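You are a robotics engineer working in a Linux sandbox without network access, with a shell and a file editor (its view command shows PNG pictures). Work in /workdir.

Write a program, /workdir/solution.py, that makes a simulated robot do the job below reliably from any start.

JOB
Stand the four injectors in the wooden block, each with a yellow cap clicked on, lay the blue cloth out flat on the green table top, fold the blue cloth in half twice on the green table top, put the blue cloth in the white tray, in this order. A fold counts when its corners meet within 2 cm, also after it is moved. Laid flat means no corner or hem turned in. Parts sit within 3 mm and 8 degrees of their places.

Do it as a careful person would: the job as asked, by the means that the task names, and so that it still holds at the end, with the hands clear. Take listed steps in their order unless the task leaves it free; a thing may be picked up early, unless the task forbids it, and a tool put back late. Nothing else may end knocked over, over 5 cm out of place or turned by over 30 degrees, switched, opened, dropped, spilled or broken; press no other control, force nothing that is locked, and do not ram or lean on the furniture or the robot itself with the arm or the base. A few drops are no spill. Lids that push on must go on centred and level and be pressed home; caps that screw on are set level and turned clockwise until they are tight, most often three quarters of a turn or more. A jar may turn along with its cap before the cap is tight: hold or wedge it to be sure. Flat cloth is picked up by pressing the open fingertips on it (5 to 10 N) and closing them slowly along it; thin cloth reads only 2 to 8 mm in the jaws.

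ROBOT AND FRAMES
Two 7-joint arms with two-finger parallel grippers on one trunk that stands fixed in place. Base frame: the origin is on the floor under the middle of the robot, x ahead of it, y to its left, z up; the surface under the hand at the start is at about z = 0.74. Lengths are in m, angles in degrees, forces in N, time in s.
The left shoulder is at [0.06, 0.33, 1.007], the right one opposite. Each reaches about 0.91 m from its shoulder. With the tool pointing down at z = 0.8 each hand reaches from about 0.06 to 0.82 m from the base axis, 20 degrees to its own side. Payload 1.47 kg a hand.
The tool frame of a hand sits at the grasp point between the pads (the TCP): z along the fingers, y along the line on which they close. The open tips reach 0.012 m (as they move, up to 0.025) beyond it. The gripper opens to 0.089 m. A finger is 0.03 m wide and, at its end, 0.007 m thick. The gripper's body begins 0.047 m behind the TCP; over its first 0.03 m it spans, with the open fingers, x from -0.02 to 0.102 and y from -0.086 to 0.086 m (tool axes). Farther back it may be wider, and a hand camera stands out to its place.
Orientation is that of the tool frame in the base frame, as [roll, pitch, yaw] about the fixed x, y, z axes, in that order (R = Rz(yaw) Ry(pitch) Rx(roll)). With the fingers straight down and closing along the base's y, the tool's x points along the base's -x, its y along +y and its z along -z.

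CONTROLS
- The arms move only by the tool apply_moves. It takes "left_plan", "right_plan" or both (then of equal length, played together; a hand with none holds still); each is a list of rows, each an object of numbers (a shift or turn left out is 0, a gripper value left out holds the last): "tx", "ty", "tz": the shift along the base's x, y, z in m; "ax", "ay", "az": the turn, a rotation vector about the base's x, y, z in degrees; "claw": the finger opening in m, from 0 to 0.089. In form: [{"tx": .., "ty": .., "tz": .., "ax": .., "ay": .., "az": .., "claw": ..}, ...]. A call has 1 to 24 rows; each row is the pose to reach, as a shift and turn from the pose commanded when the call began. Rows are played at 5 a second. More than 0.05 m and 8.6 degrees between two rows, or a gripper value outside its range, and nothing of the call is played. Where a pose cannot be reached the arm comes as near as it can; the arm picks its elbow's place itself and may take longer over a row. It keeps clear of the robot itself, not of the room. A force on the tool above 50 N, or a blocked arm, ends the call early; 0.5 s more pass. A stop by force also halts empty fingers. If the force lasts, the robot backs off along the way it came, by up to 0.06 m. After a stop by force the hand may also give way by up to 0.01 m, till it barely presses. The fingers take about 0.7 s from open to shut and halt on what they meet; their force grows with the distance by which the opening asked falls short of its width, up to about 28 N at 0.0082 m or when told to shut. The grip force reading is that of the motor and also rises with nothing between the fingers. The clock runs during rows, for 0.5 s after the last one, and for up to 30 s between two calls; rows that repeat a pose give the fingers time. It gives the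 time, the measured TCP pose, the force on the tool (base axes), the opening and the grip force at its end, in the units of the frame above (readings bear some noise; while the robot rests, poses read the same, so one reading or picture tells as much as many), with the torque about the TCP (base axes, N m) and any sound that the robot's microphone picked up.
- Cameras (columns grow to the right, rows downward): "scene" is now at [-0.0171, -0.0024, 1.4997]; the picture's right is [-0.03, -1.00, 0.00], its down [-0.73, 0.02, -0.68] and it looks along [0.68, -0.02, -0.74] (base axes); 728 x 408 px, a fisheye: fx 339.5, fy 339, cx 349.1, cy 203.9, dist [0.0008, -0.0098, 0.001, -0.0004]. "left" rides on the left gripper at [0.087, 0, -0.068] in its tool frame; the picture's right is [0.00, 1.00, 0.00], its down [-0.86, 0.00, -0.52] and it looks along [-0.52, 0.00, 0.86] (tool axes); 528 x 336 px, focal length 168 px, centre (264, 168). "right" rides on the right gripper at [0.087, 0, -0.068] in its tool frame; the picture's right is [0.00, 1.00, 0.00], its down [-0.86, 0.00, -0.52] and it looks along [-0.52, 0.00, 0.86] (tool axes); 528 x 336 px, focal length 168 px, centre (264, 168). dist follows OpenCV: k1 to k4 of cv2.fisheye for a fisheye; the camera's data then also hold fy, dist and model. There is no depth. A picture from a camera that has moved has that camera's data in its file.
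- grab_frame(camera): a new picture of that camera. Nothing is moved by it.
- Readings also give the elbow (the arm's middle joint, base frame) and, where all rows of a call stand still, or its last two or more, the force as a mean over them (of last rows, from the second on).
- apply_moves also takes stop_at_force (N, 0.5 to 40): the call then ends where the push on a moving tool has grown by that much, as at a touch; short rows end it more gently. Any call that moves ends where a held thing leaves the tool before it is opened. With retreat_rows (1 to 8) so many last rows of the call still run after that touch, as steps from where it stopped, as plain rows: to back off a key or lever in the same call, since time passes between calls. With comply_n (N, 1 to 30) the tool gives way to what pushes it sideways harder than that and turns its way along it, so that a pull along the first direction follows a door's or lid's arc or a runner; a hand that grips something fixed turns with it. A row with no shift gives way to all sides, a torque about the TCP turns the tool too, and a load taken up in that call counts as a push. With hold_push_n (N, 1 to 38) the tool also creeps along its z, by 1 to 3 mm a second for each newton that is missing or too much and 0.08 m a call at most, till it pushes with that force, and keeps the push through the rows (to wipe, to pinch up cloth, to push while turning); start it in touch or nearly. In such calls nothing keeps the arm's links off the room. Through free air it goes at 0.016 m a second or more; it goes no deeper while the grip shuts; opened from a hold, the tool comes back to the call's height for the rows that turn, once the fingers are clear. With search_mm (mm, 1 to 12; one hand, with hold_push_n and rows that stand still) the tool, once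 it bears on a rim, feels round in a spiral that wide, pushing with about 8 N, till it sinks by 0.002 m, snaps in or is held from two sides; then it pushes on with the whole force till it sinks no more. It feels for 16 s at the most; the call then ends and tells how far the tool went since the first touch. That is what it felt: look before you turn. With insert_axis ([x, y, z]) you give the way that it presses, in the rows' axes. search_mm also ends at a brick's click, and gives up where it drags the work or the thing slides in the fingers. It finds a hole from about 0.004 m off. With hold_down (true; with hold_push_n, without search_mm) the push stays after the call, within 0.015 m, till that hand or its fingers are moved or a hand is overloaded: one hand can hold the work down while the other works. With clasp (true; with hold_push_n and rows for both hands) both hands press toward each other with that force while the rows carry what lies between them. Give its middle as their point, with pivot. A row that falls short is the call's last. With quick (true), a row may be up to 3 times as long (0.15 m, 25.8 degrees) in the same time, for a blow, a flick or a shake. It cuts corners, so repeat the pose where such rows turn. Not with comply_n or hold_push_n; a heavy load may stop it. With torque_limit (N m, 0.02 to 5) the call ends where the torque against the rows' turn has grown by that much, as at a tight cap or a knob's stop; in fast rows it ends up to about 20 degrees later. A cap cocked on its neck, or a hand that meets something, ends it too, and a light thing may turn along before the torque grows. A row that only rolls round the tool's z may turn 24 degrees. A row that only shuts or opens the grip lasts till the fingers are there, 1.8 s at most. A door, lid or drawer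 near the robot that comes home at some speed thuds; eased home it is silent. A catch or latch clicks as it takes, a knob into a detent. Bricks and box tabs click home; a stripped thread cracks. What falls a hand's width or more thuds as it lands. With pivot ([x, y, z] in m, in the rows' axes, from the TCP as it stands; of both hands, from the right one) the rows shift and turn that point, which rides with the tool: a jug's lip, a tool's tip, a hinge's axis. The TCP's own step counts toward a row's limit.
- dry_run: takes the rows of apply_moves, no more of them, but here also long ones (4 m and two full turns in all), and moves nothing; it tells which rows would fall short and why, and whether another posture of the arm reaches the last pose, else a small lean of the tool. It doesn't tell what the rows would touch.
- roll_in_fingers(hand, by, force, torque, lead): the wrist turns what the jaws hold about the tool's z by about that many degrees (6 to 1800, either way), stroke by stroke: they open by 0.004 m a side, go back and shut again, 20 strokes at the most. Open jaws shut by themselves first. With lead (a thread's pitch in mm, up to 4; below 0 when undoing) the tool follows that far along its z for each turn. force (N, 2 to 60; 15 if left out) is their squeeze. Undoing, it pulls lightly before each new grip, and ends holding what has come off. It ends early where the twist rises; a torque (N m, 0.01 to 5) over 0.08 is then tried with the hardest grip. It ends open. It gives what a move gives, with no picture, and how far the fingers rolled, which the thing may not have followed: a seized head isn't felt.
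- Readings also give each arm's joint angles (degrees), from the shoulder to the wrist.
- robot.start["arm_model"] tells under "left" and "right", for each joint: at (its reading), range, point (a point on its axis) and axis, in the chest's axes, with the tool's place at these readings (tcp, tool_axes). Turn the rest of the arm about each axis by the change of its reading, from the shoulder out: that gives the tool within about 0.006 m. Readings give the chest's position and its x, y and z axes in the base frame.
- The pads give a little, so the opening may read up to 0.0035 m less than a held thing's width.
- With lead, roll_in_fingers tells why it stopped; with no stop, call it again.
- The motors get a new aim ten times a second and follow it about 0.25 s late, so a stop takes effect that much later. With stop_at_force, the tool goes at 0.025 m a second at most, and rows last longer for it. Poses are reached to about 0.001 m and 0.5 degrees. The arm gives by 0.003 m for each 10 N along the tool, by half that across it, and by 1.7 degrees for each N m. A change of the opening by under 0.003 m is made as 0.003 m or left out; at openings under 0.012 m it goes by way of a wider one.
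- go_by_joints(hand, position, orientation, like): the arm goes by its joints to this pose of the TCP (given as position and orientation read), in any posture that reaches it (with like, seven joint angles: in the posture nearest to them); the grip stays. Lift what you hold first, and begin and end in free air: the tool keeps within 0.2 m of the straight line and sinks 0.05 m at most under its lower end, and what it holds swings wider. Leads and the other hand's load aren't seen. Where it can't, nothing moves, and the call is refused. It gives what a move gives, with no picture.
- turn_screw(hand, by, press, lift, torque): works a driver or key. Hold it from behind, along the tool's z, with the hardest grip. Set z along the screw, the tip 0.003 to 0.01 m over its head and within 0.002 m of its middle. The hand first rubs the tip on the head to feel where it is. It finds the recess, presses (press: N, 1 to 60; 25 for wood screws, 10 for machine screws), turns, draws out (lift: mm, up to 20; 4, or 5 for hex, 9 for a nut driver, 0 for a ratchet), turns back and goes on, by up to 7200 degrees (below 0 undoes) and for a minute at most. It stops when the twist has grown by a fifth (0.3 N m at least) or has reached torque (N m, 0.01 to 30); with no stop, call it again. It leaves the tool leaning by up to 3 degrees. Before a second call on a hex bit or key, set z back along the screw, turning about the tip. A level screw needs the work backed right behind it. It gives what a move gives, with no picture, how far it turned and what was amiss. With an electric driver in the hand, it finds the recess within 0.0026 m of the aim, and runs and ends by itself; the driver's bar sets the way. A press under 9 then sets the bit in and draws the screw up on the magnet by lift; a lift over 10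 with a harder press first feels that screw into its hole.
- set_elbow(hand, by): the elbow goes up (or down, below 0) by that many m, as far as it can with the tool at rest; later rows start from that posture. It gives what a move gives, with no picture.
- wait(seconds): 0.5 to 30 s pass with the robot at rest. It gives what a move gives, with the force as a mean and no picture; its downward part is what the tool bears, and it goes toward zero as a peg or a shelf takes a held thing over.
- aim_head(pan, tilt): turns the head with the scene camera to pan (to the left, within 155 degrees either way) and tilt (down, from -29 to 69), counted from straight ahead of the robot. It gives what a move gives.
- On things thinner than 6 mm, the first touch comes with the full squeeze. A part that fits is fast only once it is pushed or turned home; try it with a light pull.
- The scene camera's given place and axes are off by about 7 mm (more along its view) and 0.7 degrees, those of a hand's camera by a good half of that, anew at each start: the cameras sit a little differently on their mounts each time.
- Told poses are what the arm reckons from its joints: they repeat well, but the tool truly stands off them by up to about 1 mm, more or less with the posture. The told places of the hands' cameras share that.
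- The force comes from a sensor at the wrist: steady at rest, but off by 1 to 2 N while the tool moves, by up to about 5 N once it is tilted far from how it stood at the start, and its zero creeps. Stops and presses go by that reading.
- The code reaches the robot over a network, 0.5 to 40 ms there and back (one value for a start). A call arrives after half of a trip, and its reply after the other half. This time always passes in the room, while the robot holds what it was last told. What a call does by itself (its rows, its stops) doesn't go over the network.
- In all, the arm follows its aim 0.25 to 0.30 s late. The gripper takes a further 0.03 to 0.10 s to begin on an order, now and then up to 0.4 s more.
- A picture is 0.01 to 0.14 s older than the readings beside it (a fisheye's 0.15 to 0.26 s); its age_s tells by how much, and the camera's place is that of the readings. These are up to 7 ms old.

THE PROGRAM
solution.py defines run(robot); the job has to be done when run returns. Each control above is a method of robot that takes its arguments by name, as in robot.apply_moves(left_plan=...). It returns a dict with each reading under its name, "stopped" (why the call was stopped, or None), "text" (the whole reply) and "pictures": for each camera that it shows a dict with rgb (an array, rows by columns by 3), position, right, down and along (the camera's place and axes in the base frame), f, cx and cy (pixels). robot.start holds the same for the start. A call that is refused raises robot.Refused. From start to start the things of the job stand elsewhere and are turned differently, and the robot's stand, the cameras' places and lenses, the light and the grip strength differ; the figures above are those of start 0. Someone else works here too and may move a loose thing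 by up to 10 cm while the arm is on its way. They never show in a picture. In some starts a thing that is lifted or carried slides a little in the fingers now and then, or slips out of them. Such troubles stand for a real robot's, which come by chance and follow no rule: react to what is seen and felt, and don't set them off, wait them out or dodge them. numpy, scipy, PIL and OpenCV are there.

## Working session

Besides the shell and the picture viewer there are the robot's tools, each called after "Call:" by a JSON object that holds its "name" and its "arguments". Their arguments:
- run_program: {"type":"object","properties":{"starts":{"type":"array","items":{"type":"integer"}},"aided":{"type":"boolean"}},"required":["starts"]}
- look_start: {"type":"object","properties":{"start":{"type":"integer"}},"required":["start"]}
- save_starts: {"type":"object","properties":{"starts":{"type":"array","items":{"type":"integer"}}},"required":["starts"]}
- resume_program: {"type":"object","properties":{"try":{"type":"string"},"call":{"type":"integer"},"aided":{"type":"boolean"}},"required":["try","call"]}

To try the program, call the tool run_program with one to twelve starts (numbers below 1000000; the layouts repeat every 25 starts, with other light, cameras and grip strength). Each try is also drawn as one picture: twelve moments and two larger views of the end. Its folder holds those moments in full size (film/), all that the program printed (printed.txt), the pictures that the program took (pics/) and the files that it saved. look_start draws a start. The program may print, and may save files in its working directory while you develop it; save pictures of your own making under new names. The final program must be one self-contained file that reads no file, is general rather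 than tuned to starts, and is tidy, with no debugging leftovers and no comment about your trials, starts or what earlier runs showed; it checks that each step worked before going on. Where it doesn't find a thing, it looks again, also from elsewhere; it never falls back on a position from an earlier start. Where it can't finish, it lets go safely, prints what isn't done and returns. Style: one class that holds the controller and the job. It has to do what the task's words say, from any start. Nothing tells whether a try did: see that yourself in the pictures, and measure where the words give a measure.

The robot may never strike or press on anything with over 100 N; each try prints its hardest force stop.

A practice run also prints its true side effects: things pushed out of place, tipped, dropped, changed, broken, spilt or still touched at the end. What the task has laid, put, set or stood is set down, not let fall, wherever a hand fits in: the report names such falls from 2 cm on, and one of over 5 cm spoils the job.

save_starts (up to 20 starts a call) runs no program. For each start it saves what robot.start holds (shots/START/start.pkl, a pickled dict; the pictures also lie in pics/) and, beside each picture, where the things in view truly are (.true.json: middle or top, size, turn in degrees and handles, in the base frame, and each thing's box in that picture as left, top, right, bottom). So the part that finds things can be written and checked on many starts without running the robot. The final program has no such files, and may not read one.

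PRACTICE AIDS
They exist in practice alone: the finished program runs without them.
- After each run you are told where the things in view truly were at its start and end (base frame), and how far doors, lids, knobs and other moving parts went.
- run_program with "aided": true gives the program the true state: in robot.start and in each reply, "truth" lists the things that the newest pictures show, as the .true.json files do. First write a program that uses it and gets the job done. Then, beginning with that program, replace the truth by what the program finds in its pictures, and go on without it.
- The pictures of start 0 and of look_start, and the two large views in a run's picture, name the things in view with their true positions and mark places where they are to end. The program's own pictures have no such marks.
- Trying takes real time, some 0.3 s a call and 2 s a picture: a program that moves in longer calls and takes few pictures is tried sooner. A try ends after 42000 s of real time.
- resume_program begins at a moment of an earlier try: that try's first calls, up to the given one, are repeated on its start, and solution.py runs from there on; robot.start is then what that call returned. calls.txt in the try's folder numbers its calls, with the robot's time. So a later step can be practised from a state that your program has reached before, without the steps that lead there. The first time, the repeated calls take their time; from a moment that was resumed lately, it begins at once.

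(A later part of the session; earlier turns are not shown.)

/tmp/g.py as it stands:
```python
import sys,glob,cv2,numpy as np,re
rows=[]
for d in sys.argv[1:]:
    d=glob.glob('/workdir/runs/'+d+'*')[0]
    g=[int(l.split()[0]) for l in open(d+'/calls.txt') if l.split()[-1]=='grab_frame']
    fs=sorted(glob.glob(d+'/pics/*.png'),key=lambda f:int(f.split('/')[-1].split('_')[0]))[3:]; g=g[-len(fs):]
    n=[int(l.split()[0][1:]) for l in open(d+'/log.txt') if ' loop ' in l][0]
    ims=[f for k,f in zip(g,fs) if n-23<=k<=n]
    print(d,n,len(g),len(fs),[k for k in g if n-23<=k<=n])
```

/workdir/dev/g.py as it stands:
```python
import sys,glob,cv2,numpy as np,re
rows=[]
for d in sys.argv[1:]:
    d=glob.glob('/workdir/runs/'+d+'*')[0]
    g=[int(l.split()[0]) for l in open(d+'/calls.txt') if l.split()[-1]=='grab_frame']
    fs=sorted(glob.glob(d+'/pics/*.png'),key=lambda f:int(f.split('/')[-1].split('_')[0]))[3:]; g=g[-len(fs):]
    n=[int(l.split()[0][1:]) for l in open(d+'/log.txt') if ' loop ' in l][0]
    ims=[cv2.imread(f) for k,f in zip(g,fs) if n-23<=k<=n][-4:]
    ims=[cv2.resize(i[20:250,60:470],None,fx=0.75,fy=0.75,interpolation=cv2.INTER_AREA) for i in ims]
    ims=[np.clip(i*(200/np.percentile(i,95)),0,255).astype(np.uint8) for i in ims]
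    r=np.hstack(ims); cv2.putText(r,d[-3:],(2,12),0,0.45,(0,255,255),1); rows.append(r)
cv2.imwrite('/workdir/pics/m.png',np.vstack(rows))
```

Call:
{"name": "run_program", "arguments": {"starts": [250,251,255,262,277,278,279,283,284,285,286,289], "aided": true}}

```text
start 250: the program ran to its end; ended at 887 s after 399 calls; force stops 0; side effects: none; picture: runs/123_start250/film.png
truly, at the start (base frame, m): tested injector middle [0.479, 0.44, 0.765], turned 80.0 degrees; tested injector middle [0.352, 0.429, 0.765], turned 96.0 degrees; tested injector middle [0.52, 0.402, 0.802], turned -90.0 degrees; tested injector middle [0.52, 0.356, 0.802], turned -90.0 degrees; yellow dust cap middle [0.3, 0.455, 0.759], turned 31.0 degrees; yellow dust cap middle [0.313, 0.287, 0.747], turned -14.0 degrees; yellow dust cap middle [0.359, 0.501, 0.759], turned -96.0 degrees; yellow dust cap middle [0.324, 0.373, 0.759], turned 127.0 degrees; blue cloth middle [0.406, -0.185, 0.763], its own corners [[0.502, -0.134, 0.741], [0.456, -0.232, 0.741], [0.359, -0.193, 0.801], [0.428, -0.095, 0.741]], 21% lying open; green table top top [0.62, 0.24, 0.74], turned -90.0 degrees; cloth tray top [0.719, 0.362, 0.744], turned -97.0 degrees; carrying block middle [0.422, 0.425, 0.777], turned -90.0 degrees; red peg middle [0.635, -0.105, 0.746], turned -4.0 degrees; yellow peg middle [0.635, -0.155, 0.746], turned 5.0 degrees; injector board middle [0.43, 0.425, 0.77], turned -90.0 degrees; peg tin middle [0.745, -0.125, 0.755], turned 0.0 degrees
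truly, at the end (base frame, m): tested injector middle [0.479, 0.44, 0.765], turned 80.0 degrees; tested injector middle [0.352, 0.429, 0.765], turned 96.0 degrees; tested injector middle [0.52, 0.402, 0.802], turned -90.0 degrees; tested injector middle [0.52, 0.356, 0.802], turned -90.0 degrees; blue cloth middle [0.704, 0.357, 0.749], its own corners [[0.621, 0.282, 0.745], [0.621, 0.296, 0.747], [0.626, 0.293, 0.753], [0.628, 0.292, 0.754]], 26% lying open; green table top top [0.62, 0.24, 0.74], turned -90.0 degrees; cloth tray top [0.719, 0.362, 0.744], turned -97.0 degrees; carrying block middle [0.422, 0.425, 0.777], turned -90.0 degrees; injector board middle [0.43, 0.425, 0.77], turned -90.0 degrees; orange t-shirt middle [0.413, 0.705, 0.783], its own corners (two of the hem, then the upper outer ends) [[0.294, 0.705, 0.749], [0.452, 0.721, 0.745], [0.314, 0.59, 0.756], [0.335, 0.786, 0.749]], the middle of its top edge [0.541, 0.634, 0.746], 14% lying open; laundry tray middle [0.42, 0.697, 0.762], turned -90.0 degrees

start 251: the program ran to its end; ended at 595 s after 294 calls; force stops 0; side effects: none; picture: runs/123_start251/film.png
truly, at the start (base frame, m): tested injector middle [0.57, 0.344, 0.802], turned -90.0 degrees; tested injector middle [0.57, 0.298, 0.802], turned -90.0 degrees; tested injector middle [0.57, 0.252, 0.802], turned -90.0 degrees; tested injector middle [0.57, 0.206, 0.802], turned -90.0 degrees; yellow dust cap middle [0.528, 0.278, 0.759], turned -95.0 degrees; yellow dust cap middle [0.529, 0.33, 0.759], turned 143.0 degrees; yellow dust cap middle [0.407, 0.355, 0.759], turned 63.0 degrees; blue cloth middle [0.413, -0.366, 0.757], its own corners [[0.519, -0.292, 0.741], [0.479, -0.402, 0.741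], [0.343, -0.378, 0.741], [0.331, -0.284, 0.741]], 29% lying open; green table top top [0.67, 0.09, 0.74], turned -90.0 degrees; cloth tray top [0.74, 0.275, 0.744], turned -90.0 degrees; carrying block middle [0.472, 0.275, 0.777], turned -90.0 degrees; injector board middle [0.48, 0.275, 0.77], turned -90.0 degrees; orange t-shirt middle [0.463, 0.555, 0.783], its own corners (two of the hem, then the upper outer ends) [[0.344, 0.555, 0.749], [0.502, 0.571, 0.745], [0.364, 0.44, 0.756], [0.385, 0.636, 0.749]], the middle of its top edge [0.591, 0.484, 0.746], 14% lying open; laundry tray middle [0.47, 0.547, 0.762], turned -90.0 degrees
truly, at the end (base frame, m): tested injector middle [0.57, 0.344, 0.802], turned -90.0 degrees; tested injector middle [0.57, 0.298, 0.802], turned -90.0 degrees; tested injector middle [0.57, 0.252, 0.802], turned -90.0 degrees; tested injector middle [0.57, 0.206, 0.802], turned -90.0 degrees; yellow dust cap middle [0.524, 0.373, 0.759], turned 161.0 degrees; yellow dust cap middle [0.407, 0.355, 0.759], turned 63.0 degrees; blue cloth middle [0.725, 0.263, 0.749], its own corners [[0.651, 0.191, 0.75], [0.653, 0.2, 0.754], [0.642, 0.191, 0.745], [0.644, 0.191, 0.748]], 25% lying open; green table top top [0.67, 0.09, 0.74], turned -90.0 degrees; cloth tray top [0.74, 0.275, 0.744], turned -90.0 degrees; orange t-shirt middle [0.463, 0.555, 0.783], its own corners (two of the hem, then the upper outer ends) [[0.344, 0.555, 0.749], [0.502, 0.571, 0.745], [0.364, 0.44, 0.756], [0.385, 0.636, 0.749]], the middle of its top edge [0.591, 0.484, 0.746], 14% lying open; laundry tray middle [0.47, 0.547, 0.762], turned -90.0 degrees; carrying block middle [0.472, 0.275, 0.777], turned -90.0 degrees; injector board middle [0.48, 0.275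, 0.77], turned -90.0 degrees

start 255: the program ran to its end; ended at 490 s after 251 calls; force stops 0; side effects: none; picture: runs/123_start255/film.png
truly, at the start (base frame, m): tested injector middle [0.57, 0.344, 0.802], turned -90.0 degrees; tested injector middle [0.57, 0.298, 0.802], turned -90.0 degrees; tested injector middle [0.57, 0.252, 0.802], turned -90.0 degrees; tested injector middle [0.57, 0.206, 0.802], turned -90.0 degrees; yellow dust cap middle [0.357, 0.352, 0.759], turned 44.0 degrees; yellow dust cap middle [0.392, 0.323, 0.759], turned -179.0 degrees; yellow dust cap middle [0.358, 0.251, 0.759], turned -65.0 degrees; yellow dust cap middle [0.534, 0.341, 0.759], turned -178.0 degrees; blue cloth middle [0.464, -0.365, 0.757], its own corners [[0.593, -0.367, 0.741], [0.509, -0.436, 0.741], [0.407, -0.371, 0.741], [0.472, -0.239, 0.741]], 30% lying open; green table top top [0.67, 0.09, 0.74], turned -90.0 degrees; cloth tray top [0.754, 0.264, 0.744], turned -95.0 degrees; carrying block middle [0.472, 0.275, 0.777], turned -90.0 degrees; injector board middle [0.48, 0.275, 0.77], turned -90.0 degrees
truly, at the end (base frame, m): tested injector middle [0.57, 0.344, 0.802], turned -90.0 degrees; tested injector middle [0.57, 0.298, 0.802], turned -90.0 degrees; tested injector middle [0.57, 0.252, 0.802], turned -90.0 degrees; tested injector middle [0.57, 0.206, 0.802], turned -90.0 degrees; blue cloth middle [0.524, -0.089, 0.757], its own corners [[0.437, -0.125, 0.742], [0.44, -0.111, 0.743], [0.448, -0.011, 0.75], [0.445, -0.012, 0.741]], 23% lying open; green table top top [0.67, 0.09, 0.74], turned -90.0 degrees; cloth tray top [0.754, 0.264, 0.744], turned -95.0 degrees; orange t-shirt middle [0.463,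 0.555, 0.783], its own corners (two of the hem, then the upper outer ends) [[0.344, 0.555, 0.749], [0.502, 0.571, 0.745], [0.364, 0.439, 0.756], [0.386, 0.636, 0.749]], the middle of its top edge [0.591, 0.484, 0.746], 14% lying open; laundry tray middle [0.47, 0.547, 0.762], turned -90.0 degrees; carrying block middle [0.472, 0.275, 0.777], turned -90.0 degrees; injector board middle [0.48, 0.275, 0.77], turned -90.0 degrees

start 262: the program ran to its end; ended at 609 s after 286 calls; force stops 0; side effects: none; picture: runs/123_start262/film.png
truly, at the start (base frame, m): tested injector middle [0.52, 0.394, 0.802], turned -90.0 degrees; tested injector middle [0.481, 0.395, 0.764], turned -161.0 degrees; tested injector middle [0.461, 0.345, 0.764], turned 0.0 degrees; tested injector middle [0.479, 0.264, 0.781], turned -53.0 degrees; yellow dust cap middle [0.346, 0.268, 0.759], turned -115.0 degrees; yellow dust cap middle [0.331, 0.433, 0.748], turned 0.0 degrees; yellow dust cap middle [0.31, 0.193, 0.747], turned -105.0 degrees; yellow dust cap middle [0.372, 0.409, 0.759], turned -101.0 degrees; blue cloth middle [0.447, -0.34, 0.76], its own corners [[0.555, -0.309, 0.747], [0.512, -0.403, 0.741], [0.356, -0.345, 0.741], [0.445, -0.255, 0.748]], 24% lying open; green table top top [0.62, 0.14, 0.74], turned -90.0 degrees; cloth tray top [0.723, 0.309, 0.744], turned -86.0 degrees; carrying block middle [0.418, 0.325, 0.777], turned -91.0 degrees; injector board middle [0.43, 0.325, 0.77], turned -90.0 degrees; white tray middle [0.723, 0.309, 0.751], turned -86.0 degrees; orange t-shirt middle [0.413, 0.605, 0.783], its own corners (two of the hem, then the upper outer ends) [[0.294, 0.605, 0.749], [0.452, 0.621, 0.745], [0.314, 0.489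, 0.756], [0.336, 0.686, 0.749]], the middle of its top edge [0.541, 0.534, 0.746], 14% lying open; laundry tray middle [0.42, 0.597, 0.762], turned -90.0 degrees
truly, at the end (base frame, m): tested injector middle [0.52, 0.394, 0.802], turned -90.0 degrees; tested injector middle [0.481, 0.395, 0.764], turned -161.0 degrees; tested injector middle [0.479, 0.264, 0.781], turned -53.0 degrees; yellow dust cap middle [0.346, 0.268, 0.759], turned -115.0 degrees; yellow dust cap middle [0.31, 0.193, 0.747], turned -105.0 degrees; blue cloth middle [0.471, 0.012, 0.749], its own corners [[0.361, 0.023, 0.741], [0.4, -0.073, 0.741], [0.403, -0.075, 0.743], [0.411, -0.06, 0.747]], 27% lying open; green table top top [0.62, 0.14, 0.74], turned -90.0 degrees; cloth tray top [0.723, 0.309, 0.744], turned -86.0 degrees; carrying block middle [0.418, 0.325, 0.777], turned -91.0 degrees; orange t-shirt middle [0.413, 0.605, 0.783], its own corners (two of the hem, then the upper outer ends) [[0.294, 0.605, 0.749], [0.452, 0.621, 0.745], [0.314, 0.489, 0.756], [0.336, 0.686, 0.749]], the middle of its top edge [0.541, 0.534, 0.746], 14% lying open; injector board middle [0.43, 0.325, 0.77], turned -90.0 degrees; laundry tray middle [0.42, 0.597, 0.762], turned -90.0 degrees

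start 277: the program ran to its end; ended at 1102 s after 493 calls; force stops 0; side effects: none; picture: runs/123_start277/film.png
truly, at the start (base frame, m): tested injector middle [0.52, 0.394, 0.802], turned -90.0 degrees; tested injector middle [0.48, 0.324, 0.765], turned 97.0 degrees; tested injector middle [0.52, 0.302, 0.802], turned -90.0 degrees; tested injector middle [0.521, 0.179, 0.753], turned -173.0 degrees; yellow dust cap middle [0.368, 0.358, 0.759], turned 149.0 degrees; yellow dust cap middle [0.357, 0.415, 0.759], turned 63.0 degrees; yellow dust cap middle [0.311, 0.294, 0.759], turned 176.0 degrees; yellow dust cap middle [0.323, 0.23, 0.759], turned -57.0 degrees; blue cloth middle [0.406, -0.314, 0.758], its own corners [[0.52, -0.283, 0.758], [0.464, -0.36, 0.741], [0.353, -0.352, 0.741], [0.396, -0.221, 0.742]], 25% lying open; green table top top [0.62, 0.14, 0.74], turned -90.0 degrees; cloth tray top [0.728, 0.294, 0.744], turned -103.0 degrees; carrying block middle [0.422, 0.325, 0.777], turned -90.0 degrees; injector board middle [0.43, 0.325, 0.77], turned -90.0 degrees; orange t-shirt middle [0.413, 0.605, 0.783], its own corners (two of the hem, then the upper outer ends) [[0.294, 0.605, 0.749], [0.452, 0.621, 0.745], [0.314, 0.489, 0.756], [0.336, 0.686, 0.749]], the middle of its top edge [0.541, 0.534, 0.746], 14% lying open; red peg middle [0.635, -0.205, 0.746], turned -4.0 degrees
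truly, at the end (base frame, m): tested injector middle [0.52, 0.394, 0.802], turned -90.0 degrees; tested injector middle [0.48, 0.324, 0.765], turned 97.0 degrees; tested injector middle [0.52, 0.302, 0.802], turned -90.0 degrees; tested injector middle [0.514, 0.178, 0.752], turned -156.0 degrees; yellow dust cap middle [0.311, 0.294, 0.759], turned 176.0 degrees; yellow dust cap middle [0.323, 0.23, 0.759], turned -57.0 degrees; blue cloth middle [0.709, 0.287, 0.749], its own corners [[0.615, 0.233, 0.746], [0.624, 0.228, 0.749], [0.616, 0.243, 0.749], [0.617, 0.237, 0.745]], 26% lying open; green table top top [0.62, 0.14, 0.74], turned -90.0 degrees; cloth tray top [0.728, 0.294, 0.744], turned -103.0 degrees; carrying block middle [0.422, 0.325, 0.777], turned -90.0 degrees; orange t-shirt middle [0.413, 0.605, 0.783], its own corners (two of the hem, then the upper outer ends) [[0.294, 0.605, 0.749], [0.452, 0.621, 0.745], [0.314, 0.489, 0.756], [0.336, 0.686, 0.749]], the middle of its top edge [0.541, 0.534, 0.746], 14% lying open; injector board middle [0.43, 0.325, 0.77], turned -90.0 degrees; laundry tray middle [0.42, 0.597, 0.762], turned -90.0 degrees

start 278: the program ran to its end; ended at 720 s after 350 calls; force stops 0; side effects: none; picture: runs/123_start278/film.png
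truly, at the start (base frame, m): tested injector middle [0.525, 0.381, 0.784], turned -92.0 degrees; tested injector middle [0.354, 0.3, 0.765], turned 85.0 degrees; tested injector middle [0.52, 0.252, 0.802], turned -90.0 degrees; tested injector middle [0.478, 0.138, 0.753], turned -114.0 degrees; yellow dust cap middle [0.311, 0.306, 0.759], turned 75.0 degrees; yellow dust cap middle [0.28, 0.247, 0.749], turned 88.0 degrees; yellow dust cap middle [0.285, 0.384, 0.748], turned 47.0 degrees; yellow dust cap middle [0.306, 0.201, 0.759], turned -95.0 degrees; blue cloth middle [0.438, -0.409, 0.759], its own corners [[0.553, -0.391, 0.76], [0.475, -0.46, 0.741], [0.374, -0.438, 0.741], [0.451, -0.324, 0.744]], 23% lying open; green table top top [0.62, 0.09, 0.74], turned -90.0 degrees; cloth tray top [0.695, 0.215, 0.744], turned -92.0 degrees; carrying block middle [0.422, 0.275, 0.777], turned -90.0 degrees; injector board middle [0.43, 0.275, 0.77], turned -90.0 degrees; white tray middle [0.695, 0.215, 0.751], turned -92.0 degrees; orange t-shirt middle [0.413, 0.557, 0.783], its own corners (two of the hem, then the upper outer ends) [[0.294, 0.556, 0.749], [0.452, 0.573, 0.745], [0.315, 0.44, 0.756], [0.335, 0.637, 0.749]], the middle of its top edge [0.542, 0.486, 0.746], 14% lying open; laundry tray middle [0.42, 0.548, 0.762], turned -90.0 degrees
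truly, at the end (base frame, m): tested injector middle [0.525, 0.381, 0.784], turned -92.0 degrees; tested injector middle [0.354, 0.3, 0.765], turned 85.0 degrees; tested injector middle [0.52, 0.252, 0.802], turned -90.0 degrees; tested injector middle [0.478, 0.138, 0.753], turned -114.0 degrees; yellow dust cap middle [0.311, 0.306, 0.759], turned 75.0 degrees; yellow dust cap middle [0.28, 0.247, 0.749], turned 88.0 degrees; yellow dust cap middle [0.306, 0.201, 0.759], turned -95.0 degrees; blue cloth middle [0.682, 0.211, 0.749], its own corners [[0.599, 0.14, 0.745], [0.605, 0.141, 0.747], [0.609, 0.142, 0.754], [0.611, 0.141, 0.755]], 25% lying open; green table top top [0.62, 0.09, 0.74], turned -90.0 degrees; cloth tray top [0.695, 0.215, 0.744], turned -92.0 degrees; orange t-shirt middle [0.413, 0.557, 0.783], its own corners (two of the hem, then the upper outer ends) [[0.294, 0.556, 0.749], [0.452, 0.573, 0.745], [0.315, 0.44, 0.756], [0.335, 0.637, 0.749]], the middle of its top edge [0.542, 0.486, 0.746], 14% lying open; laundry tray middle [0.42, 0.548, 0.762], turned -90.0 degrees; carrying block middle [0.422, 0.275, 0.777], turned -90.0 degrees; injector board middle [0.43, 0.275, 0.77], turned -90.0 degrees

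start 279: the program ran to its end; ended at 743 s after 335 calls; force stops 0; side effects: none; picture: runs/123_start279/film.png
truly, at the start (base frame, m): tested injector middle [0.623, 0.387, 0.764], turned 27.0 degrees; tested injector middle [0.633, 0.459, 0.764], turned -16.0 degrees; tested injector middle [0.67, 0.352, 0.802], turned -90.0 degrees; tested injector middle [0.67, 0.306, 0.802], turned -90.0 degrees; yellow dust cap middle [0.485, 0.444, 0.759], turned -90.0 degrees; yellow dust cap middle [0.459, 0.243, 0.747], turned 0.0 degrees; yellow dust cap middle [0.487, 0.239, 0.747], turned 27.0 degrees; blue cloth middle [0.543, -0.251, 0.763], its own corners [[0.652, -0.252, 0.753], [0.571, -0.303, 0.741], [0.498, -0.261, 0.741], [0.58, -0.164, 0.742]], 22% lying open; green table top top [0.77, 0.19, 0.74], turned -90.0 degrees; cloth tray top [0.84, 0.375, 0.744], turned -90.0 degrees; carrying block middle [0.572, 0.375, 0.777], turned -90.0 degrees; injector board middle [0.58, 0.375, 0.77], turned -90.0 degrees; orange t-shirt middle [0.563, 0.658, 0.783], its own corners (two of the hem, then the upper outer ends) [[0.444, 0.657, 0.749], [0.601, 0.674, 0.745], [0.465, 0.542, 0.756], [0.485, 0.739, 0.749]], the middle of its top edge [0.692, 0.587, 0.746], 14% lying open
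truly, at the end (base frame, m): tested injector middle [0.623, 0.387, 0.764], turned 27.0 degrees; tested injector middle [0.633, 0.459, 0.764], turned -16.0 degrees; tested injector middle [0.67, 0.352, 0.802], turned -90.0 degrees; tested injector middle [0.67, 0.306, 0.802], turned -90.0 degrees; yellow dust cap middle [0.459, 0.243, 0.747], turned 0.0 degrees; yellow dust cap middle [0.487, 0.239, 0.747], turned 27.0 degrees; blue cloth middle [0.532, 0.049, 0.745], its own corners [[0.474, -0.035, 0.746], [0.488, -0.036, 0.749], [0.455, -0.023, 0.741], [0.481, -0.048, 0.741]], 27% lying open; green table top top [0.77, 0.19, 0.74], turned -90.0 degrees; cloth tray top [0.84, 0.375, 0.744], turned -90.0 degrees; carrying block middle [0.572, 0.375, 0.777], turned -90.0 degrees; injector board middle [0.58, 0.375, 0.77], turned -90.0 degrees; orange t-shirt middle [0.563, 0.658, 0.783], its own corners (two of the hem, then the upper outer ends) [[0.444, 0.657, 0.749], [0.601, 0.674, 0.745], [0.465, 0.542, 0.756], [0.485, 0.739, 0.749]], the middle of its top edge [0.692, 0.587, 0.746], 14% lying open; laundry tray middle [0.57, 0.649, 0.762], turned -90.0 degrees

start 283: the program ran to its end; ended at 725 s after 340 calls; force stops 0; side effects: none; picture: runs/123_start283/film.png
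truly, at the start (base frame, m): tested injector middle [0.498, 0.36, 0.765], turned 11.0 degrees; tested injector middle [0.67, 0.348, 0.802], turned -90.0 degrees; tested injector middle [0.67, 0.302, 0.802], turned -90.0 degrees; tested injector middle [0.67, 0.256, 0.802], turned -90.0 degrees; yellow dust cap middle [0.45, 0.322, 0.759], turned -179.0 degrees; yellow dust cap middle [0.485, 0.238, 0.759], turned 19.0 degrees; yellow dust cap middle [0.436, 0.252, 0.747], turned -178.0 degrees; blue cloth middle [0.559, -0.361, 0.761], its own corners [[0.61, -0.28, 0.741], [0.6, -0.404, 0.741], [0.507, -0.378, 0.741], [0.596, -0.277, 0.748]], 20% lying open; green table top top [0.77, 0.14, 0.74], turned -90.0 degrees; cloth tray top [0.84, 0.325, 0.744], turned -90.0 degrees; carrying block middle [0.572, 0.325, 0.777], turned -90.0 degrees; injector board middle [0.58, 0.325, 0.77], turned -90.0 degrees
truly, at the end (base frame, m): tested injector middle [0.498, 0.36, 0.765], turned 11.0 degrees; tested injector middle [0.67, 0.348, 0.802], turned -90.0 degrees; tested injector middle [0.67, 0.302, 0.802], turned -90.0 degrees; tested injector middle [0.67, 0.256, 0.802], turned -90.0 degrees; yellow dust cap middle [0.623, 0.33, 0.759], turned 81.0 degrees; yellow dust cap middle [0.45, 0.322, 0.759], turned -179.0 degrees; yellow dust cap middle [0.485, 0.238, 0.759], turned 19.0 degrees; yellow dust cap middle [0.436, 0.252, 0.747], turned -178.0 degrees; blue cloth middle [0.823, 0.313, 0.748], its own corners [[0.746, 0.239, 0.747], [0.748, 0.239, 0.751], [0.746, 0.244, 0.759], [0.747, 0.239, 0.745]], 25% lying open; green table top top [0.77, 0.14, 0.74], turned -90.0 degrees; cloth tray top [0.84, 0.325, 0.744], turned -90.0 degrees; carrying block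 middle [0.572, 0.325, 0.777], turned -90.0 degrees; orange t-shirt middle [0.563, 0.605, 0.783], its own corners (two of the hem, then the upper outer ends) [[0.444, 0.605, 0.749], [0.602, 0.621, 0.745], [0.464, 0.489, 0.756], [0.486, 0.686, 0.749]], the middle of its top edge [0.691, 0.534, 0.746], 14% lying open; laundry tray middle [0.57, 0.597, 0.762], turned -90.0 degrees; injector board middle [0.58, 0.325, 0.77], turned -90.0 degrees

start 284: the program ran to its end; ended at 987 s after 463 calls; force stops 0; side effects: none; picture: runs/123_start284/film.png
truly, at the start (base frame, m): tested injector middle [0.52, 0.344, 0.802], turned -90.0 degrees; tested injector middle [0.52, 0.298, 0.802], turned -90.0 degrees; tested injector middle [0.52, 0.252, 0.802], turned -90.0 degrees; tested injector middle [0.52, 0.17, 0.785], turned -100.0 degrees; yellow dust cap middle [0.335, 0.344, 0.759], turned -90.0 degrees; yellow dust cap middle [0.477, 0.356, 0.759], turned -26.0 degrees; yellow dust cap middle [0.304, 0.135, 0.747], turned -175.0 degrees; yellow dust cap middle [0.357, 0.18, 0.759], turned 144.0 degrees; blue cloth middle [0.413, -0.423, 0.763], its own corners [[0.505, -0.391, 0.745], [0.453, -0.479, 0.741], [0.362, -0.435, 0.741], [0.448, -0.338, 0.741]], 21% lying open; green table top top [0.62, 0.09, 0.74], turned -90.0 degrees; cloth tray top [0.732, 0.18, 0.744], turned -112.0 degrees; carrying block middle [0.422, 0.275, 0.777], turned -90.0 degrees; red peg middle [0.635, -0.255, 0.746], turned -4.0 degrees; injector board middle [0.43, 0.275, 0.77], turned -90.0 degrees; yellow peg middle [0.635, -0.305, 0.746], turned 5.0 degrees
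truly, at the end (base frame, m): tested injector middle [0.52, 0.344, 0.802], turned -90.0 degrees; tested injector middle [0.52, 0.298, 0.802], turned -90.0 degrees; tested injector middle [0.52, 0.252, 0.802], turned -90.0 degrees; tested injector middle [0.52, 0.17, 0.785], turned -100.0 degrees; yellow dust cap middle [0.304, 0.135, 0.747], turned -175.0 degrees; blue cloth middle [0.711, 0.185, 0.749], its own corners [[0.613, 0.147, 0.748], [0.614, 0.151, 0.753], [0.609, 0.152, 0.745], [0.613, 0.149, 0.747]], 26% lying open; green table top top [0.62, 0.09, 0.74], turned -90.0 degrees; cloth tray top [0.732, 0.18, 0.744], turned -112.0 degrees; orange t-shirt middle [0.413, 0.555, 0.783], its own corners (two of the hem, then the upper outer ends) [[0.294, 0.555, 0.749], [0.452, 0.571, 0.745], [0.314, 0.44, 0.756], [0.335, 0.636, 0.749]], the middle of its top edge [0.541, 0.484, 0.746], 14% lying open; laundry tray middle [0.42, 0.547, 0.762], turned -90.0 degrees; carrying block middle [0.422, 0.275, 0.777], turned -90.0 degrees; injector board middle [0.43, 0.275, 0.77], turned -90.0 degrees

start 285: the program ran to its end; ended at 612 s after 289 calls; force stops 0; side effects: none; picture: runs/123_start285/film.png
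truly, at the start (base frame, m): tested injector middle [0.34, 0.209, 0.752], turned 80.0 degrees; tested injector middle [0.479, 0.329, 0.764], turned 159.0 degrees; tested injector middle [0.52, 0.302, 0.802], turned -90.0 degrees; tested injector middle [0.52, 0.256, 0.802], turned -90.0 degrees; yellow dust cap middle [0.335, 0.394, 0.759], turned -90.0 degrees; yellow dust cap middle [0.305, 0.35, 0.759], turned 135.0 degrees; yellow dust cap middle [0.331, 0.432, 0.748], turned -1.0 degrees; blue cloth middle [0.44, -0.289, 0.761], its own corners [[0.544, -0.249, 0.759], [0.49, -0.36, 0.741], [0.381, -0.234, 0.741], [0.479, -0.219, 0.741]], 24% lying open; green table top top [0.62, 0.14, 0.74], turned -90.0 degrees; cloth tray top [0.721, 0.298, 0.744], turned -96.0 degrees; carrying block middle [0.422, 0.325, 0.777], turned -90.0 degrees; injector board middle [0.43, 0.325, 0.77], turned -90.0 degrees; orange t-shirt middle [0.413, 0.605, 0.783], its own corners (two of the hem, then the upper outer ends) [[0.294, 0.605, 0.749], [0.452, 0.621, 0.745], [0.314, 0.49, 0.756], [0.335, 0.686, 0.749]], the middle of its top edge [0.541, 0.534, 0.746], 14% lying open; white tray middle [0.721, 0.298, 0.751], turned -96.0 degrees; laundry tray middle [0.42, 0.597, 0.762], turned -90.0 degrees; red peg middle [0.635, -0.205, 0.746], turned -4.0 degrees
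truly, at the end (base frame, m): tested injector middle [0.34, 0.209, 0.752], turned 80.0 degrees; tested injector middle [0.479, 0.329, 0.764], turned 159.0 degrees; tested injector middle [0.52, 0.302, 0.802], turned -90.0 degrees; tested injector middle [0.52, 0.256, 0.802], turned -90.0 degrees; blue cloth middle [0.48, 0.034, 0.746], its own corners [[0.431, -0.056, 0.743], [0.431, -0.065, 0.741], [0.413, -0.048, 0.751], [0.442, -0.045, 0.741]], 27% lying open; green table top top [0.62, 0.14, 0.74], turned -90.0 degrees; cloth tray top [0.721, 0.298, 0.744], turned -96.0 degrees; carrying block middle [0.422, 0.325, 0.777], turned -90.0 degrees; orange t-shirt middle [0.413, 0.605, 0.783], its own corners (two of the hem, then the upper outer ends) [[0.294, 0.605, 0.749], [0.452, 0.621, 0.745], [0.314, 0.49, 0.756], [0.335, 0.686, 0.749]], the middle of its top edge [0.541, 0.534, 0.746], 14% lying open; injector board middle [0.43, 0.325, 0.77], turned -90.0 degrees; laundry tray middle [0.42, 0.597, 0.762], turned -90.0 degrees

start 286: the program ran to its end; ended at 926 s after 426 calls; force stops 0; side effects: none; picture: runs/123_start286/film.png
truly, at the start (base frame, m): tested injector middle [0.677, 0.341, 0.752], turned 91.0 degrees; tested injector middle [0.67, 0.248, 0.802], turned -90.0 degrees; tested injector middle [0.67, 0.202, 0.802], turned -90.0 degrees; tested injector middle [0.67, 0.156, 0.802], turned -90.0 degrees; yellow dust cap middle [0.447, 0.177, 0.759], turned 176.0 degrees; yellow dust cap middle [0.49, 0.166, 0.759], turned 89.0 degrees; yellow dust cap middle [0.461, 0.332, 0.748], turned -179.0 degrees; blue cloth middle [0.591, -0.407, 0.761], its own corners [[0.66, -0.324, 0.754], [0.65, -0.444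, 0.741], [0.528, -0.422, 0.741], [0.621, -0.36, 0.777]], 20% lying open; green table top top [0.77, 0.04, 0.74], turned -90.0 degrees; cloth tray top [0.87, 0.183, 0.744], turned -102.0 degrees; orange t-shirt middle [0.563, 0.509, 0.783], its own corners (two of the hem, then the upper outer ends) [[0.444, 0.508, 0.749], [0.601, 0.526, 0.745], [0.467, 0.391, 0.757], [0.484, 0.589, 0.749]], the middle of its top edge [0.692, 0.44, 0.746], 14% lying open; laundry tray middle [0.57, 0.501, 0.762], turned -89.0 degrees
truly, at the end (base frame, m): tested injector middle [0.677, 0.341, 0.752], turned 91.0 degrees; tested injector middle [0.67, 0.248, 0.802], turned -90.0 degrees; tested injector middle [0.67, 0.202, 0.802], turned -90.0 degrees; tested injector middle [0.67, 0.156, 0.802], turned -90.0 degrees; yellow dust cap middle [0.49, 0.166, 0.759], turned 89.0 degrees; yellow dust cap middle [0.623, 0.268, 0.759], turned -112.0 degrees; yellow dust cap middle [0.461, 0.332, 0.748], turned -179.0 degrees; blue cloth middle [0.849, 0.162, 0.749], its own corners [[0.759, 0.133, 0.752], [0.762, 0.095, 0.745], [0.758, 0.094, 0.746], [0.762, 0.108, 0.748]], 27% lying open; green table top top [0.77, 0.04, 0.74], turned -90.0 degrees; cloth tray top [0.87, 0.183, 0.744], turned -102.0 degrees; orange t-shirt middle [0.563, 0.509, 0.783], its own corners (two of the hem, then the upper outer ends) [[0.444, 0.508, 0.749], [0.601, 0.526, 0.745], [0.467, 0.391, 0.757], [0.484, 0.589, 0.749]], the middle of its top edge [0.692, 0.44, 0.746], 14% lying open; laundry tray middle [0.57, 0.501, 0.762], turned -89.0 degrees; carrying block middle [0.572, 0.225, 0.777], turned -90.0 degrees

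start 289: the program ran to its end; ended at 704 s after 335 calls; force stops 0; side effects: none; picture: runs/123_start289/film.png
truly, at the start (base frame, m): tested injector middle [0.57, 0.344, 0.802], turned -90.0 degrees; tested injector middle [0.398, 0.388, 0.753], turned -93.0 degrees; tested injector middle [0.539, 0.275, 0.764], turned 29.0 degrees; tested injector middle [0.541, 0.331, 0.764], turned -121.0 degrees; yellow dust cap middle [0.396, 0.32, 0.759], turned -52.0 degrees; yellow dust cap middle [0.352, 0.303, 0.759], turned -93.0 degrees; yellow dust cap middle [0.385, 0.252, 0.759], turned -90.0 degrees; blue cloth middle [0.466, -0.377, 0.759], its own corners [[0.584, -0.357, 0.76], [0.52, -0.441, 0.741], [0.421, -0.38, 0.741], [0.467, -0.29, 0.756]], 25% lying open; green table top top [0.67, 0.09, 0.74], turned -90.0 degrees; cloth tray top [0.77, 0.208, 0.744], turned -103.0 degrees; carrying block middle [0.469, 0.275, 0.777], turned -90.0 degrees; injector board middle [0.48, 0.275, 0.77], turned -90.0 degrees; red peg middle [0.685, -0.255, 0.746], turned -4.0 degrees; yellow peg middle [0.685, -0.305, 0.746], turned 5.0 degrees; orange t-shirt middle [0.463, 0.556, 0.783], its own corners (two of the hem, then the upper outer ends) [[0.344, 0.556, 0.749], [0.502, 0.572, 0.745], [0.364, 0.44, 0.756], [0.386, 0.637, 0.749]], the middle of its top edge [0.591, 0.484, 0.746], 14% lying open
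truly, at the end (base frame, m): tested injector middle [0.57, 0.344, 0.802], turned -90.0 degrees; tested injector middle [0.398, 0.388, 0.753], turned -93.0 degrees; tested injector middle [0.539, 0.275, 0.764], turned 29.0 degrees; tested injector middle [0.541, 0.331, 0.764], turned -121.0 degrees; yellow dust cap middle [0.396, 0.32, 0.759], turned -52.0 degrees; yellow dust cap middle [0.352, 0.303, 0.759], turned -93.0 degrees; yellow dust cap middle [0.588, 0.251, 0.759], turned -157.0 degrees; blue cloth middle [0.75, 0.205, 0.748], its own corners [[0.654, 0.156, 0.748], [0.657, 0.153, 0.748], [0.658, 0.157, 0.751], [0.657, 0.164, 0.745]], 26% lying open; green table top top [0.67, 0.09, 0.74], turned -90.0 degrees; cloth tray top [0.77, 0.208, 0.744], turned -103.0 degrees; orange t-shirt middle [0.463, 0.556, 0.783], its own corners (two of the hem, then the upper outer ends) [[0.344, 0.556, 0.749], [0.502, 0.572, 0.745], [0.364, 0.44, 0.756], [0.386, 0.637, 0.749]], the middle of its top edge [0.591, 0.484, 0.746], 14% lying open; laundry tray middle [0.47, 0.548, 0.762], turned -90.0 degrees; carrying block middle [0.469, 0.275, 0.777], turned -90.0 degrees; injector board middle [0.48, 0.275, 0.77], turned -90.0 degrees
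```

```bash
cd /workdir; ./h.sh 123 | cut -c1-420
```

```text
250 
  #292 m1 4  was 3 op 38 w 4.0 asym 1.5 rest 200 S24(10,-14)(14,-19)(13,-16) m2 14 w0.0096 | TRAY sp27 S17(1,16)(5,13)(8,12) m 16 | TRAY sp26 S15(0,14)(5,11)(7,10) m 9 DONE 399
251 
  #185 m1 5  was 6 op 37 w 5.6 asym 0.7 rest 204 S22(6,-11)(15,-14)(16,-8) m2 14 w0.0063 | TRAY sp22 S24(0,0)(8,0)(10,20) m 20 | TRAY sp22 S17(2,0)(9,0)(11,9) m 20 DONE 294
255 
  #178 m1 8  was -6 op 44 w 3.2 asym -11.3 rest 211  was -11 op 26 w 3.6 asym -8.4 rest 172  was -3 op 26 w 4.8 asym -10.2 rest 150 S115(-8,-113)(-5,-99)(3,1) m2 48 DONE 251
262 
  #234 m1 5  was 11 op 60 w 4.0 asym 2.4 rest 224 S107(39,-96)(42,-98)(50,-83) m2 44 DONE 286
277 
  #384 m1 9  was 5 op 41 w 3.9 asym -1.2 rest 202 S19(-1,12)(10,-3)(7,0) m2 8 w0.0099 | TRAY sp21 S25(-2,-5)(7,-9)(0,15) m 13 | TRAY sp21 S17(-2,-4)(7,-9)(-1,6) m 8 DONE 493
278 
  #241 m1 7  was 4 op 39 w 4.3 asym -0.6 rest 201 S25(9,-11)(17,-15)(17,-11) m2 14 w0.0072 | TRAY sp24 S17(6,1)(11,3)(12,3) m 15 | TRAY sp26 S16(6,1)(10,2)(12,1) m 16 DONE 350
279 
  #283 m1 6  was 2 op 38 w 3.6 asym 5.7 rest 200 S36(26,-25)(19,-12)(33,-13) m2 23 DONE 335
283 
  #232 m1 7  was 5 op 39 w 4.4 asym 0.8 rest 203 S14(-1,9)(2,-2)(-3,3) m2 4 w0.0076 | TRAY sp26 S21(-1,0)(1,0)(-3,16) m 14 | TRAY sp26 S15(-1,0)(1,0)(-1,5) m 12 DONE 340
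284 
  #352 m1 6  was 2 op 32 w 4.1 asym -1.8 rest 195 S11(4,-7)(5,-9)(6,-5) m2 6 w0.0075 | TRAY sp19 S11(4,-3)(3,-5)(5,-5) m 13 | TRAY sp17 S9(4,-3)(4,-5)(5,-1) m 10 DONE 463
285 
  #225 m1 7  was -1 op 43 w 3.2 asym -12.3 rest 204  was -10 op 26 w 3.5 asym -6.7 rest 179 S31(11,20)(0,9)(-18,17) m2 20 DONE 289
286 
  #323 m1 5  was -1 op 44 w 3.2 asym 7.1 rest 202 S58(-24,-53)(-27,-50)(-43,-31) m2 17 w0.0124 | TRAY sp7 S39(-4,-1)(0,13)(-3,38) m 11 | TRAY sp7 S39(-4,-1)(0,13)(-3,38) m 10 DONE 426
289 
  #227 m1 6  was 7 op 41 w 4.3 asym 1.3 rest 203 S21(2,-17)(5,-20)(4,-14) m2 6 w0.0089 | TRAY sp18 S12(-3,-8)(-1,-11)(1,-1) m 12 | TRAY sp18 S11(-3,-8)(0,-11)(1,-7) m 10 DONE 335
```

```bash
cd /workdir && for s in 250 251 278 279 286 289 255 262 285; do echo $s; grep "^>#" runs/123_start$s/log.txt | sed -n '1p;3p;5p;7p' | cut -c6-; done
```

```text
250
 pre  (-66,-214,4) (-66,-215,3) (-67,-530,3) (-68,-529,5) w88.8 0.749
 L318 (-85,171,4) (-85,170,3) (-74,-145,3) (-75,-145,5) w88.8 0.748
 L243 (-83,119,4) (-83,118,3) (-74,-124,3) (-76,-122,5) w3.6 0.787
 L200 (-81,100,4) (-80,98,3) (-75,-100,3) (-77,-98,4) w4.0 0.825
251
 pre  (-10,-369,12) (-16,-369,1) (-15,-684,5) (-14,-680,7) w88.9 0.752
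 L316 (-78,169,10) (-82,169,1) (-73,-147,5) (-72,-144,7) w88.9 0.75
 L242 (-77,123,10) (-81,123,1) (-72,-120,5) (-72,-116,7) w4.9 0.786
 L204 (-77,102,10) (-81,102,1) (-72,-103,5) (-71,-100,7) w5.6 0.821
278
 pre  (-66,-367,7) (-66,-366,3) (-68,-683,3) (-68,-681,5) w88.8 0.747
 L320 (-88,176,6) (-87,175,4) (-75,-141,3) (-76,-139,6) w88.8 0.748
 L244 (-85,122,7) (-84,121,4) (-73,-122,3) (-73,-119,7) w4.3 0.785
 L201 (-83,100,7) (-82,99,4) (-74,-102,3) (-75,-98,7) w4.3 0.821
279
 pre  (88,-269,5) (88,-266,3) (89,-582,1) (90,-583,7) w88.3 0.749
 L319 (-89,178,6) (-89,180,4) (-75,-137,1) (-75,-136,7) w88.8 0.748
 L243 (-83,125,5) (-83,128,4) (-65,-126,1) (-64,-124,6) w3.6 0.788
 L200 (-77,105,5) (-74,113,3) (-56,-107,1) (-55,-101,5) w3.6 0.822
286
 pre  (86,-401,3) (85,-400,1) (83,-717,1) (83,-717,3) w88.8 0.748
 L317 (-77,166,3) (-78,168,1) (-73,-150,1) (-73,-149,3) w88.3 0.747
 L249 (-58,130,3) (-60,134,1) (-54,-136,1) (-60,-125,2) w3.2 0.797
 L202 (-34,110,3) (-34,118,1) (-44,-108,1) (-56,-91,1) w3.2 0.828
289
 pre  (-15,-379,3) (-16,-380,1) (-16,-698,1) (-15,-692,3) w88.8 0.746
 L320 (-85,172,4) (-85,170,1) (-76,-148,1) (-76,-142,3) w88.8 0.746
 L246 (-76,127,4) (-78,126,1) (-77,-123,1) (-77,-117,3) w4.0 0.785
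 L203 (-74,105,4) (-77,104,1) (-78,-103,1) (-77,-98,3) w4.3 0.822
255
 pre  (-8,-343,11) (-12,-342,1) (-9,-656,1) (-11,-655,3) w88.8 0.751
 L319 (-76,168,10) (-79,168,1) (-70,-145,1) (-73,-145,3) w88.8 0.75
 L249 (-76,121,10) (-79,121,1) (-69,-127,1) (-72,-120,3) w3.6 0.788
 L211 (-75,99,11) (-78,99,1) (-68,-111,2) (-68,-100,3) w3.2 0.819
262
 pre  (-62,-303,3) (-62,-302,1) (-62,-619,2) (-62,-615,4) w88.4 0.746
 L319 (-76,163,2) (-75,164,1) (-70,-154,2) (-70,-150,4) w88.8 0.746
 L265 (-88,127,3) (-87,128,1) (-70,-130,4) (-72,-123,5) w10.6 0.783
 L224 (-100,49,1) (-86,102,1) (-68,-114,3) (-69,-96,6) w4.0 0.821
285
 pre  (-56,-296,3) (-58,-297,1) (-58,-614,5) (-55,-608,9) w88.7 0.749
 L321 (-81,172,4) (-82,171,1) (-73,-147,4) (-71,-141,9) w88.7 0.749
 L248 (-62,131,4) (-64,132,1) (-62,-134,6) (-63,-125,8) w3.5 0.791
 L204 (-46,107,3) (-48,111,1) (-56,-121,6) (-59,-110,9) w3.2 0.826
```

```bash
cd /workdir && sed -i 's/n-23<=k<=n\]\[-4:\]/n-28<=k<=n][-5:]; del ims[1]/' dev/g.py && python3 dev/g.py 123_start{250,251,278,279,286,255,262,285}
```

```text
(no output)
```

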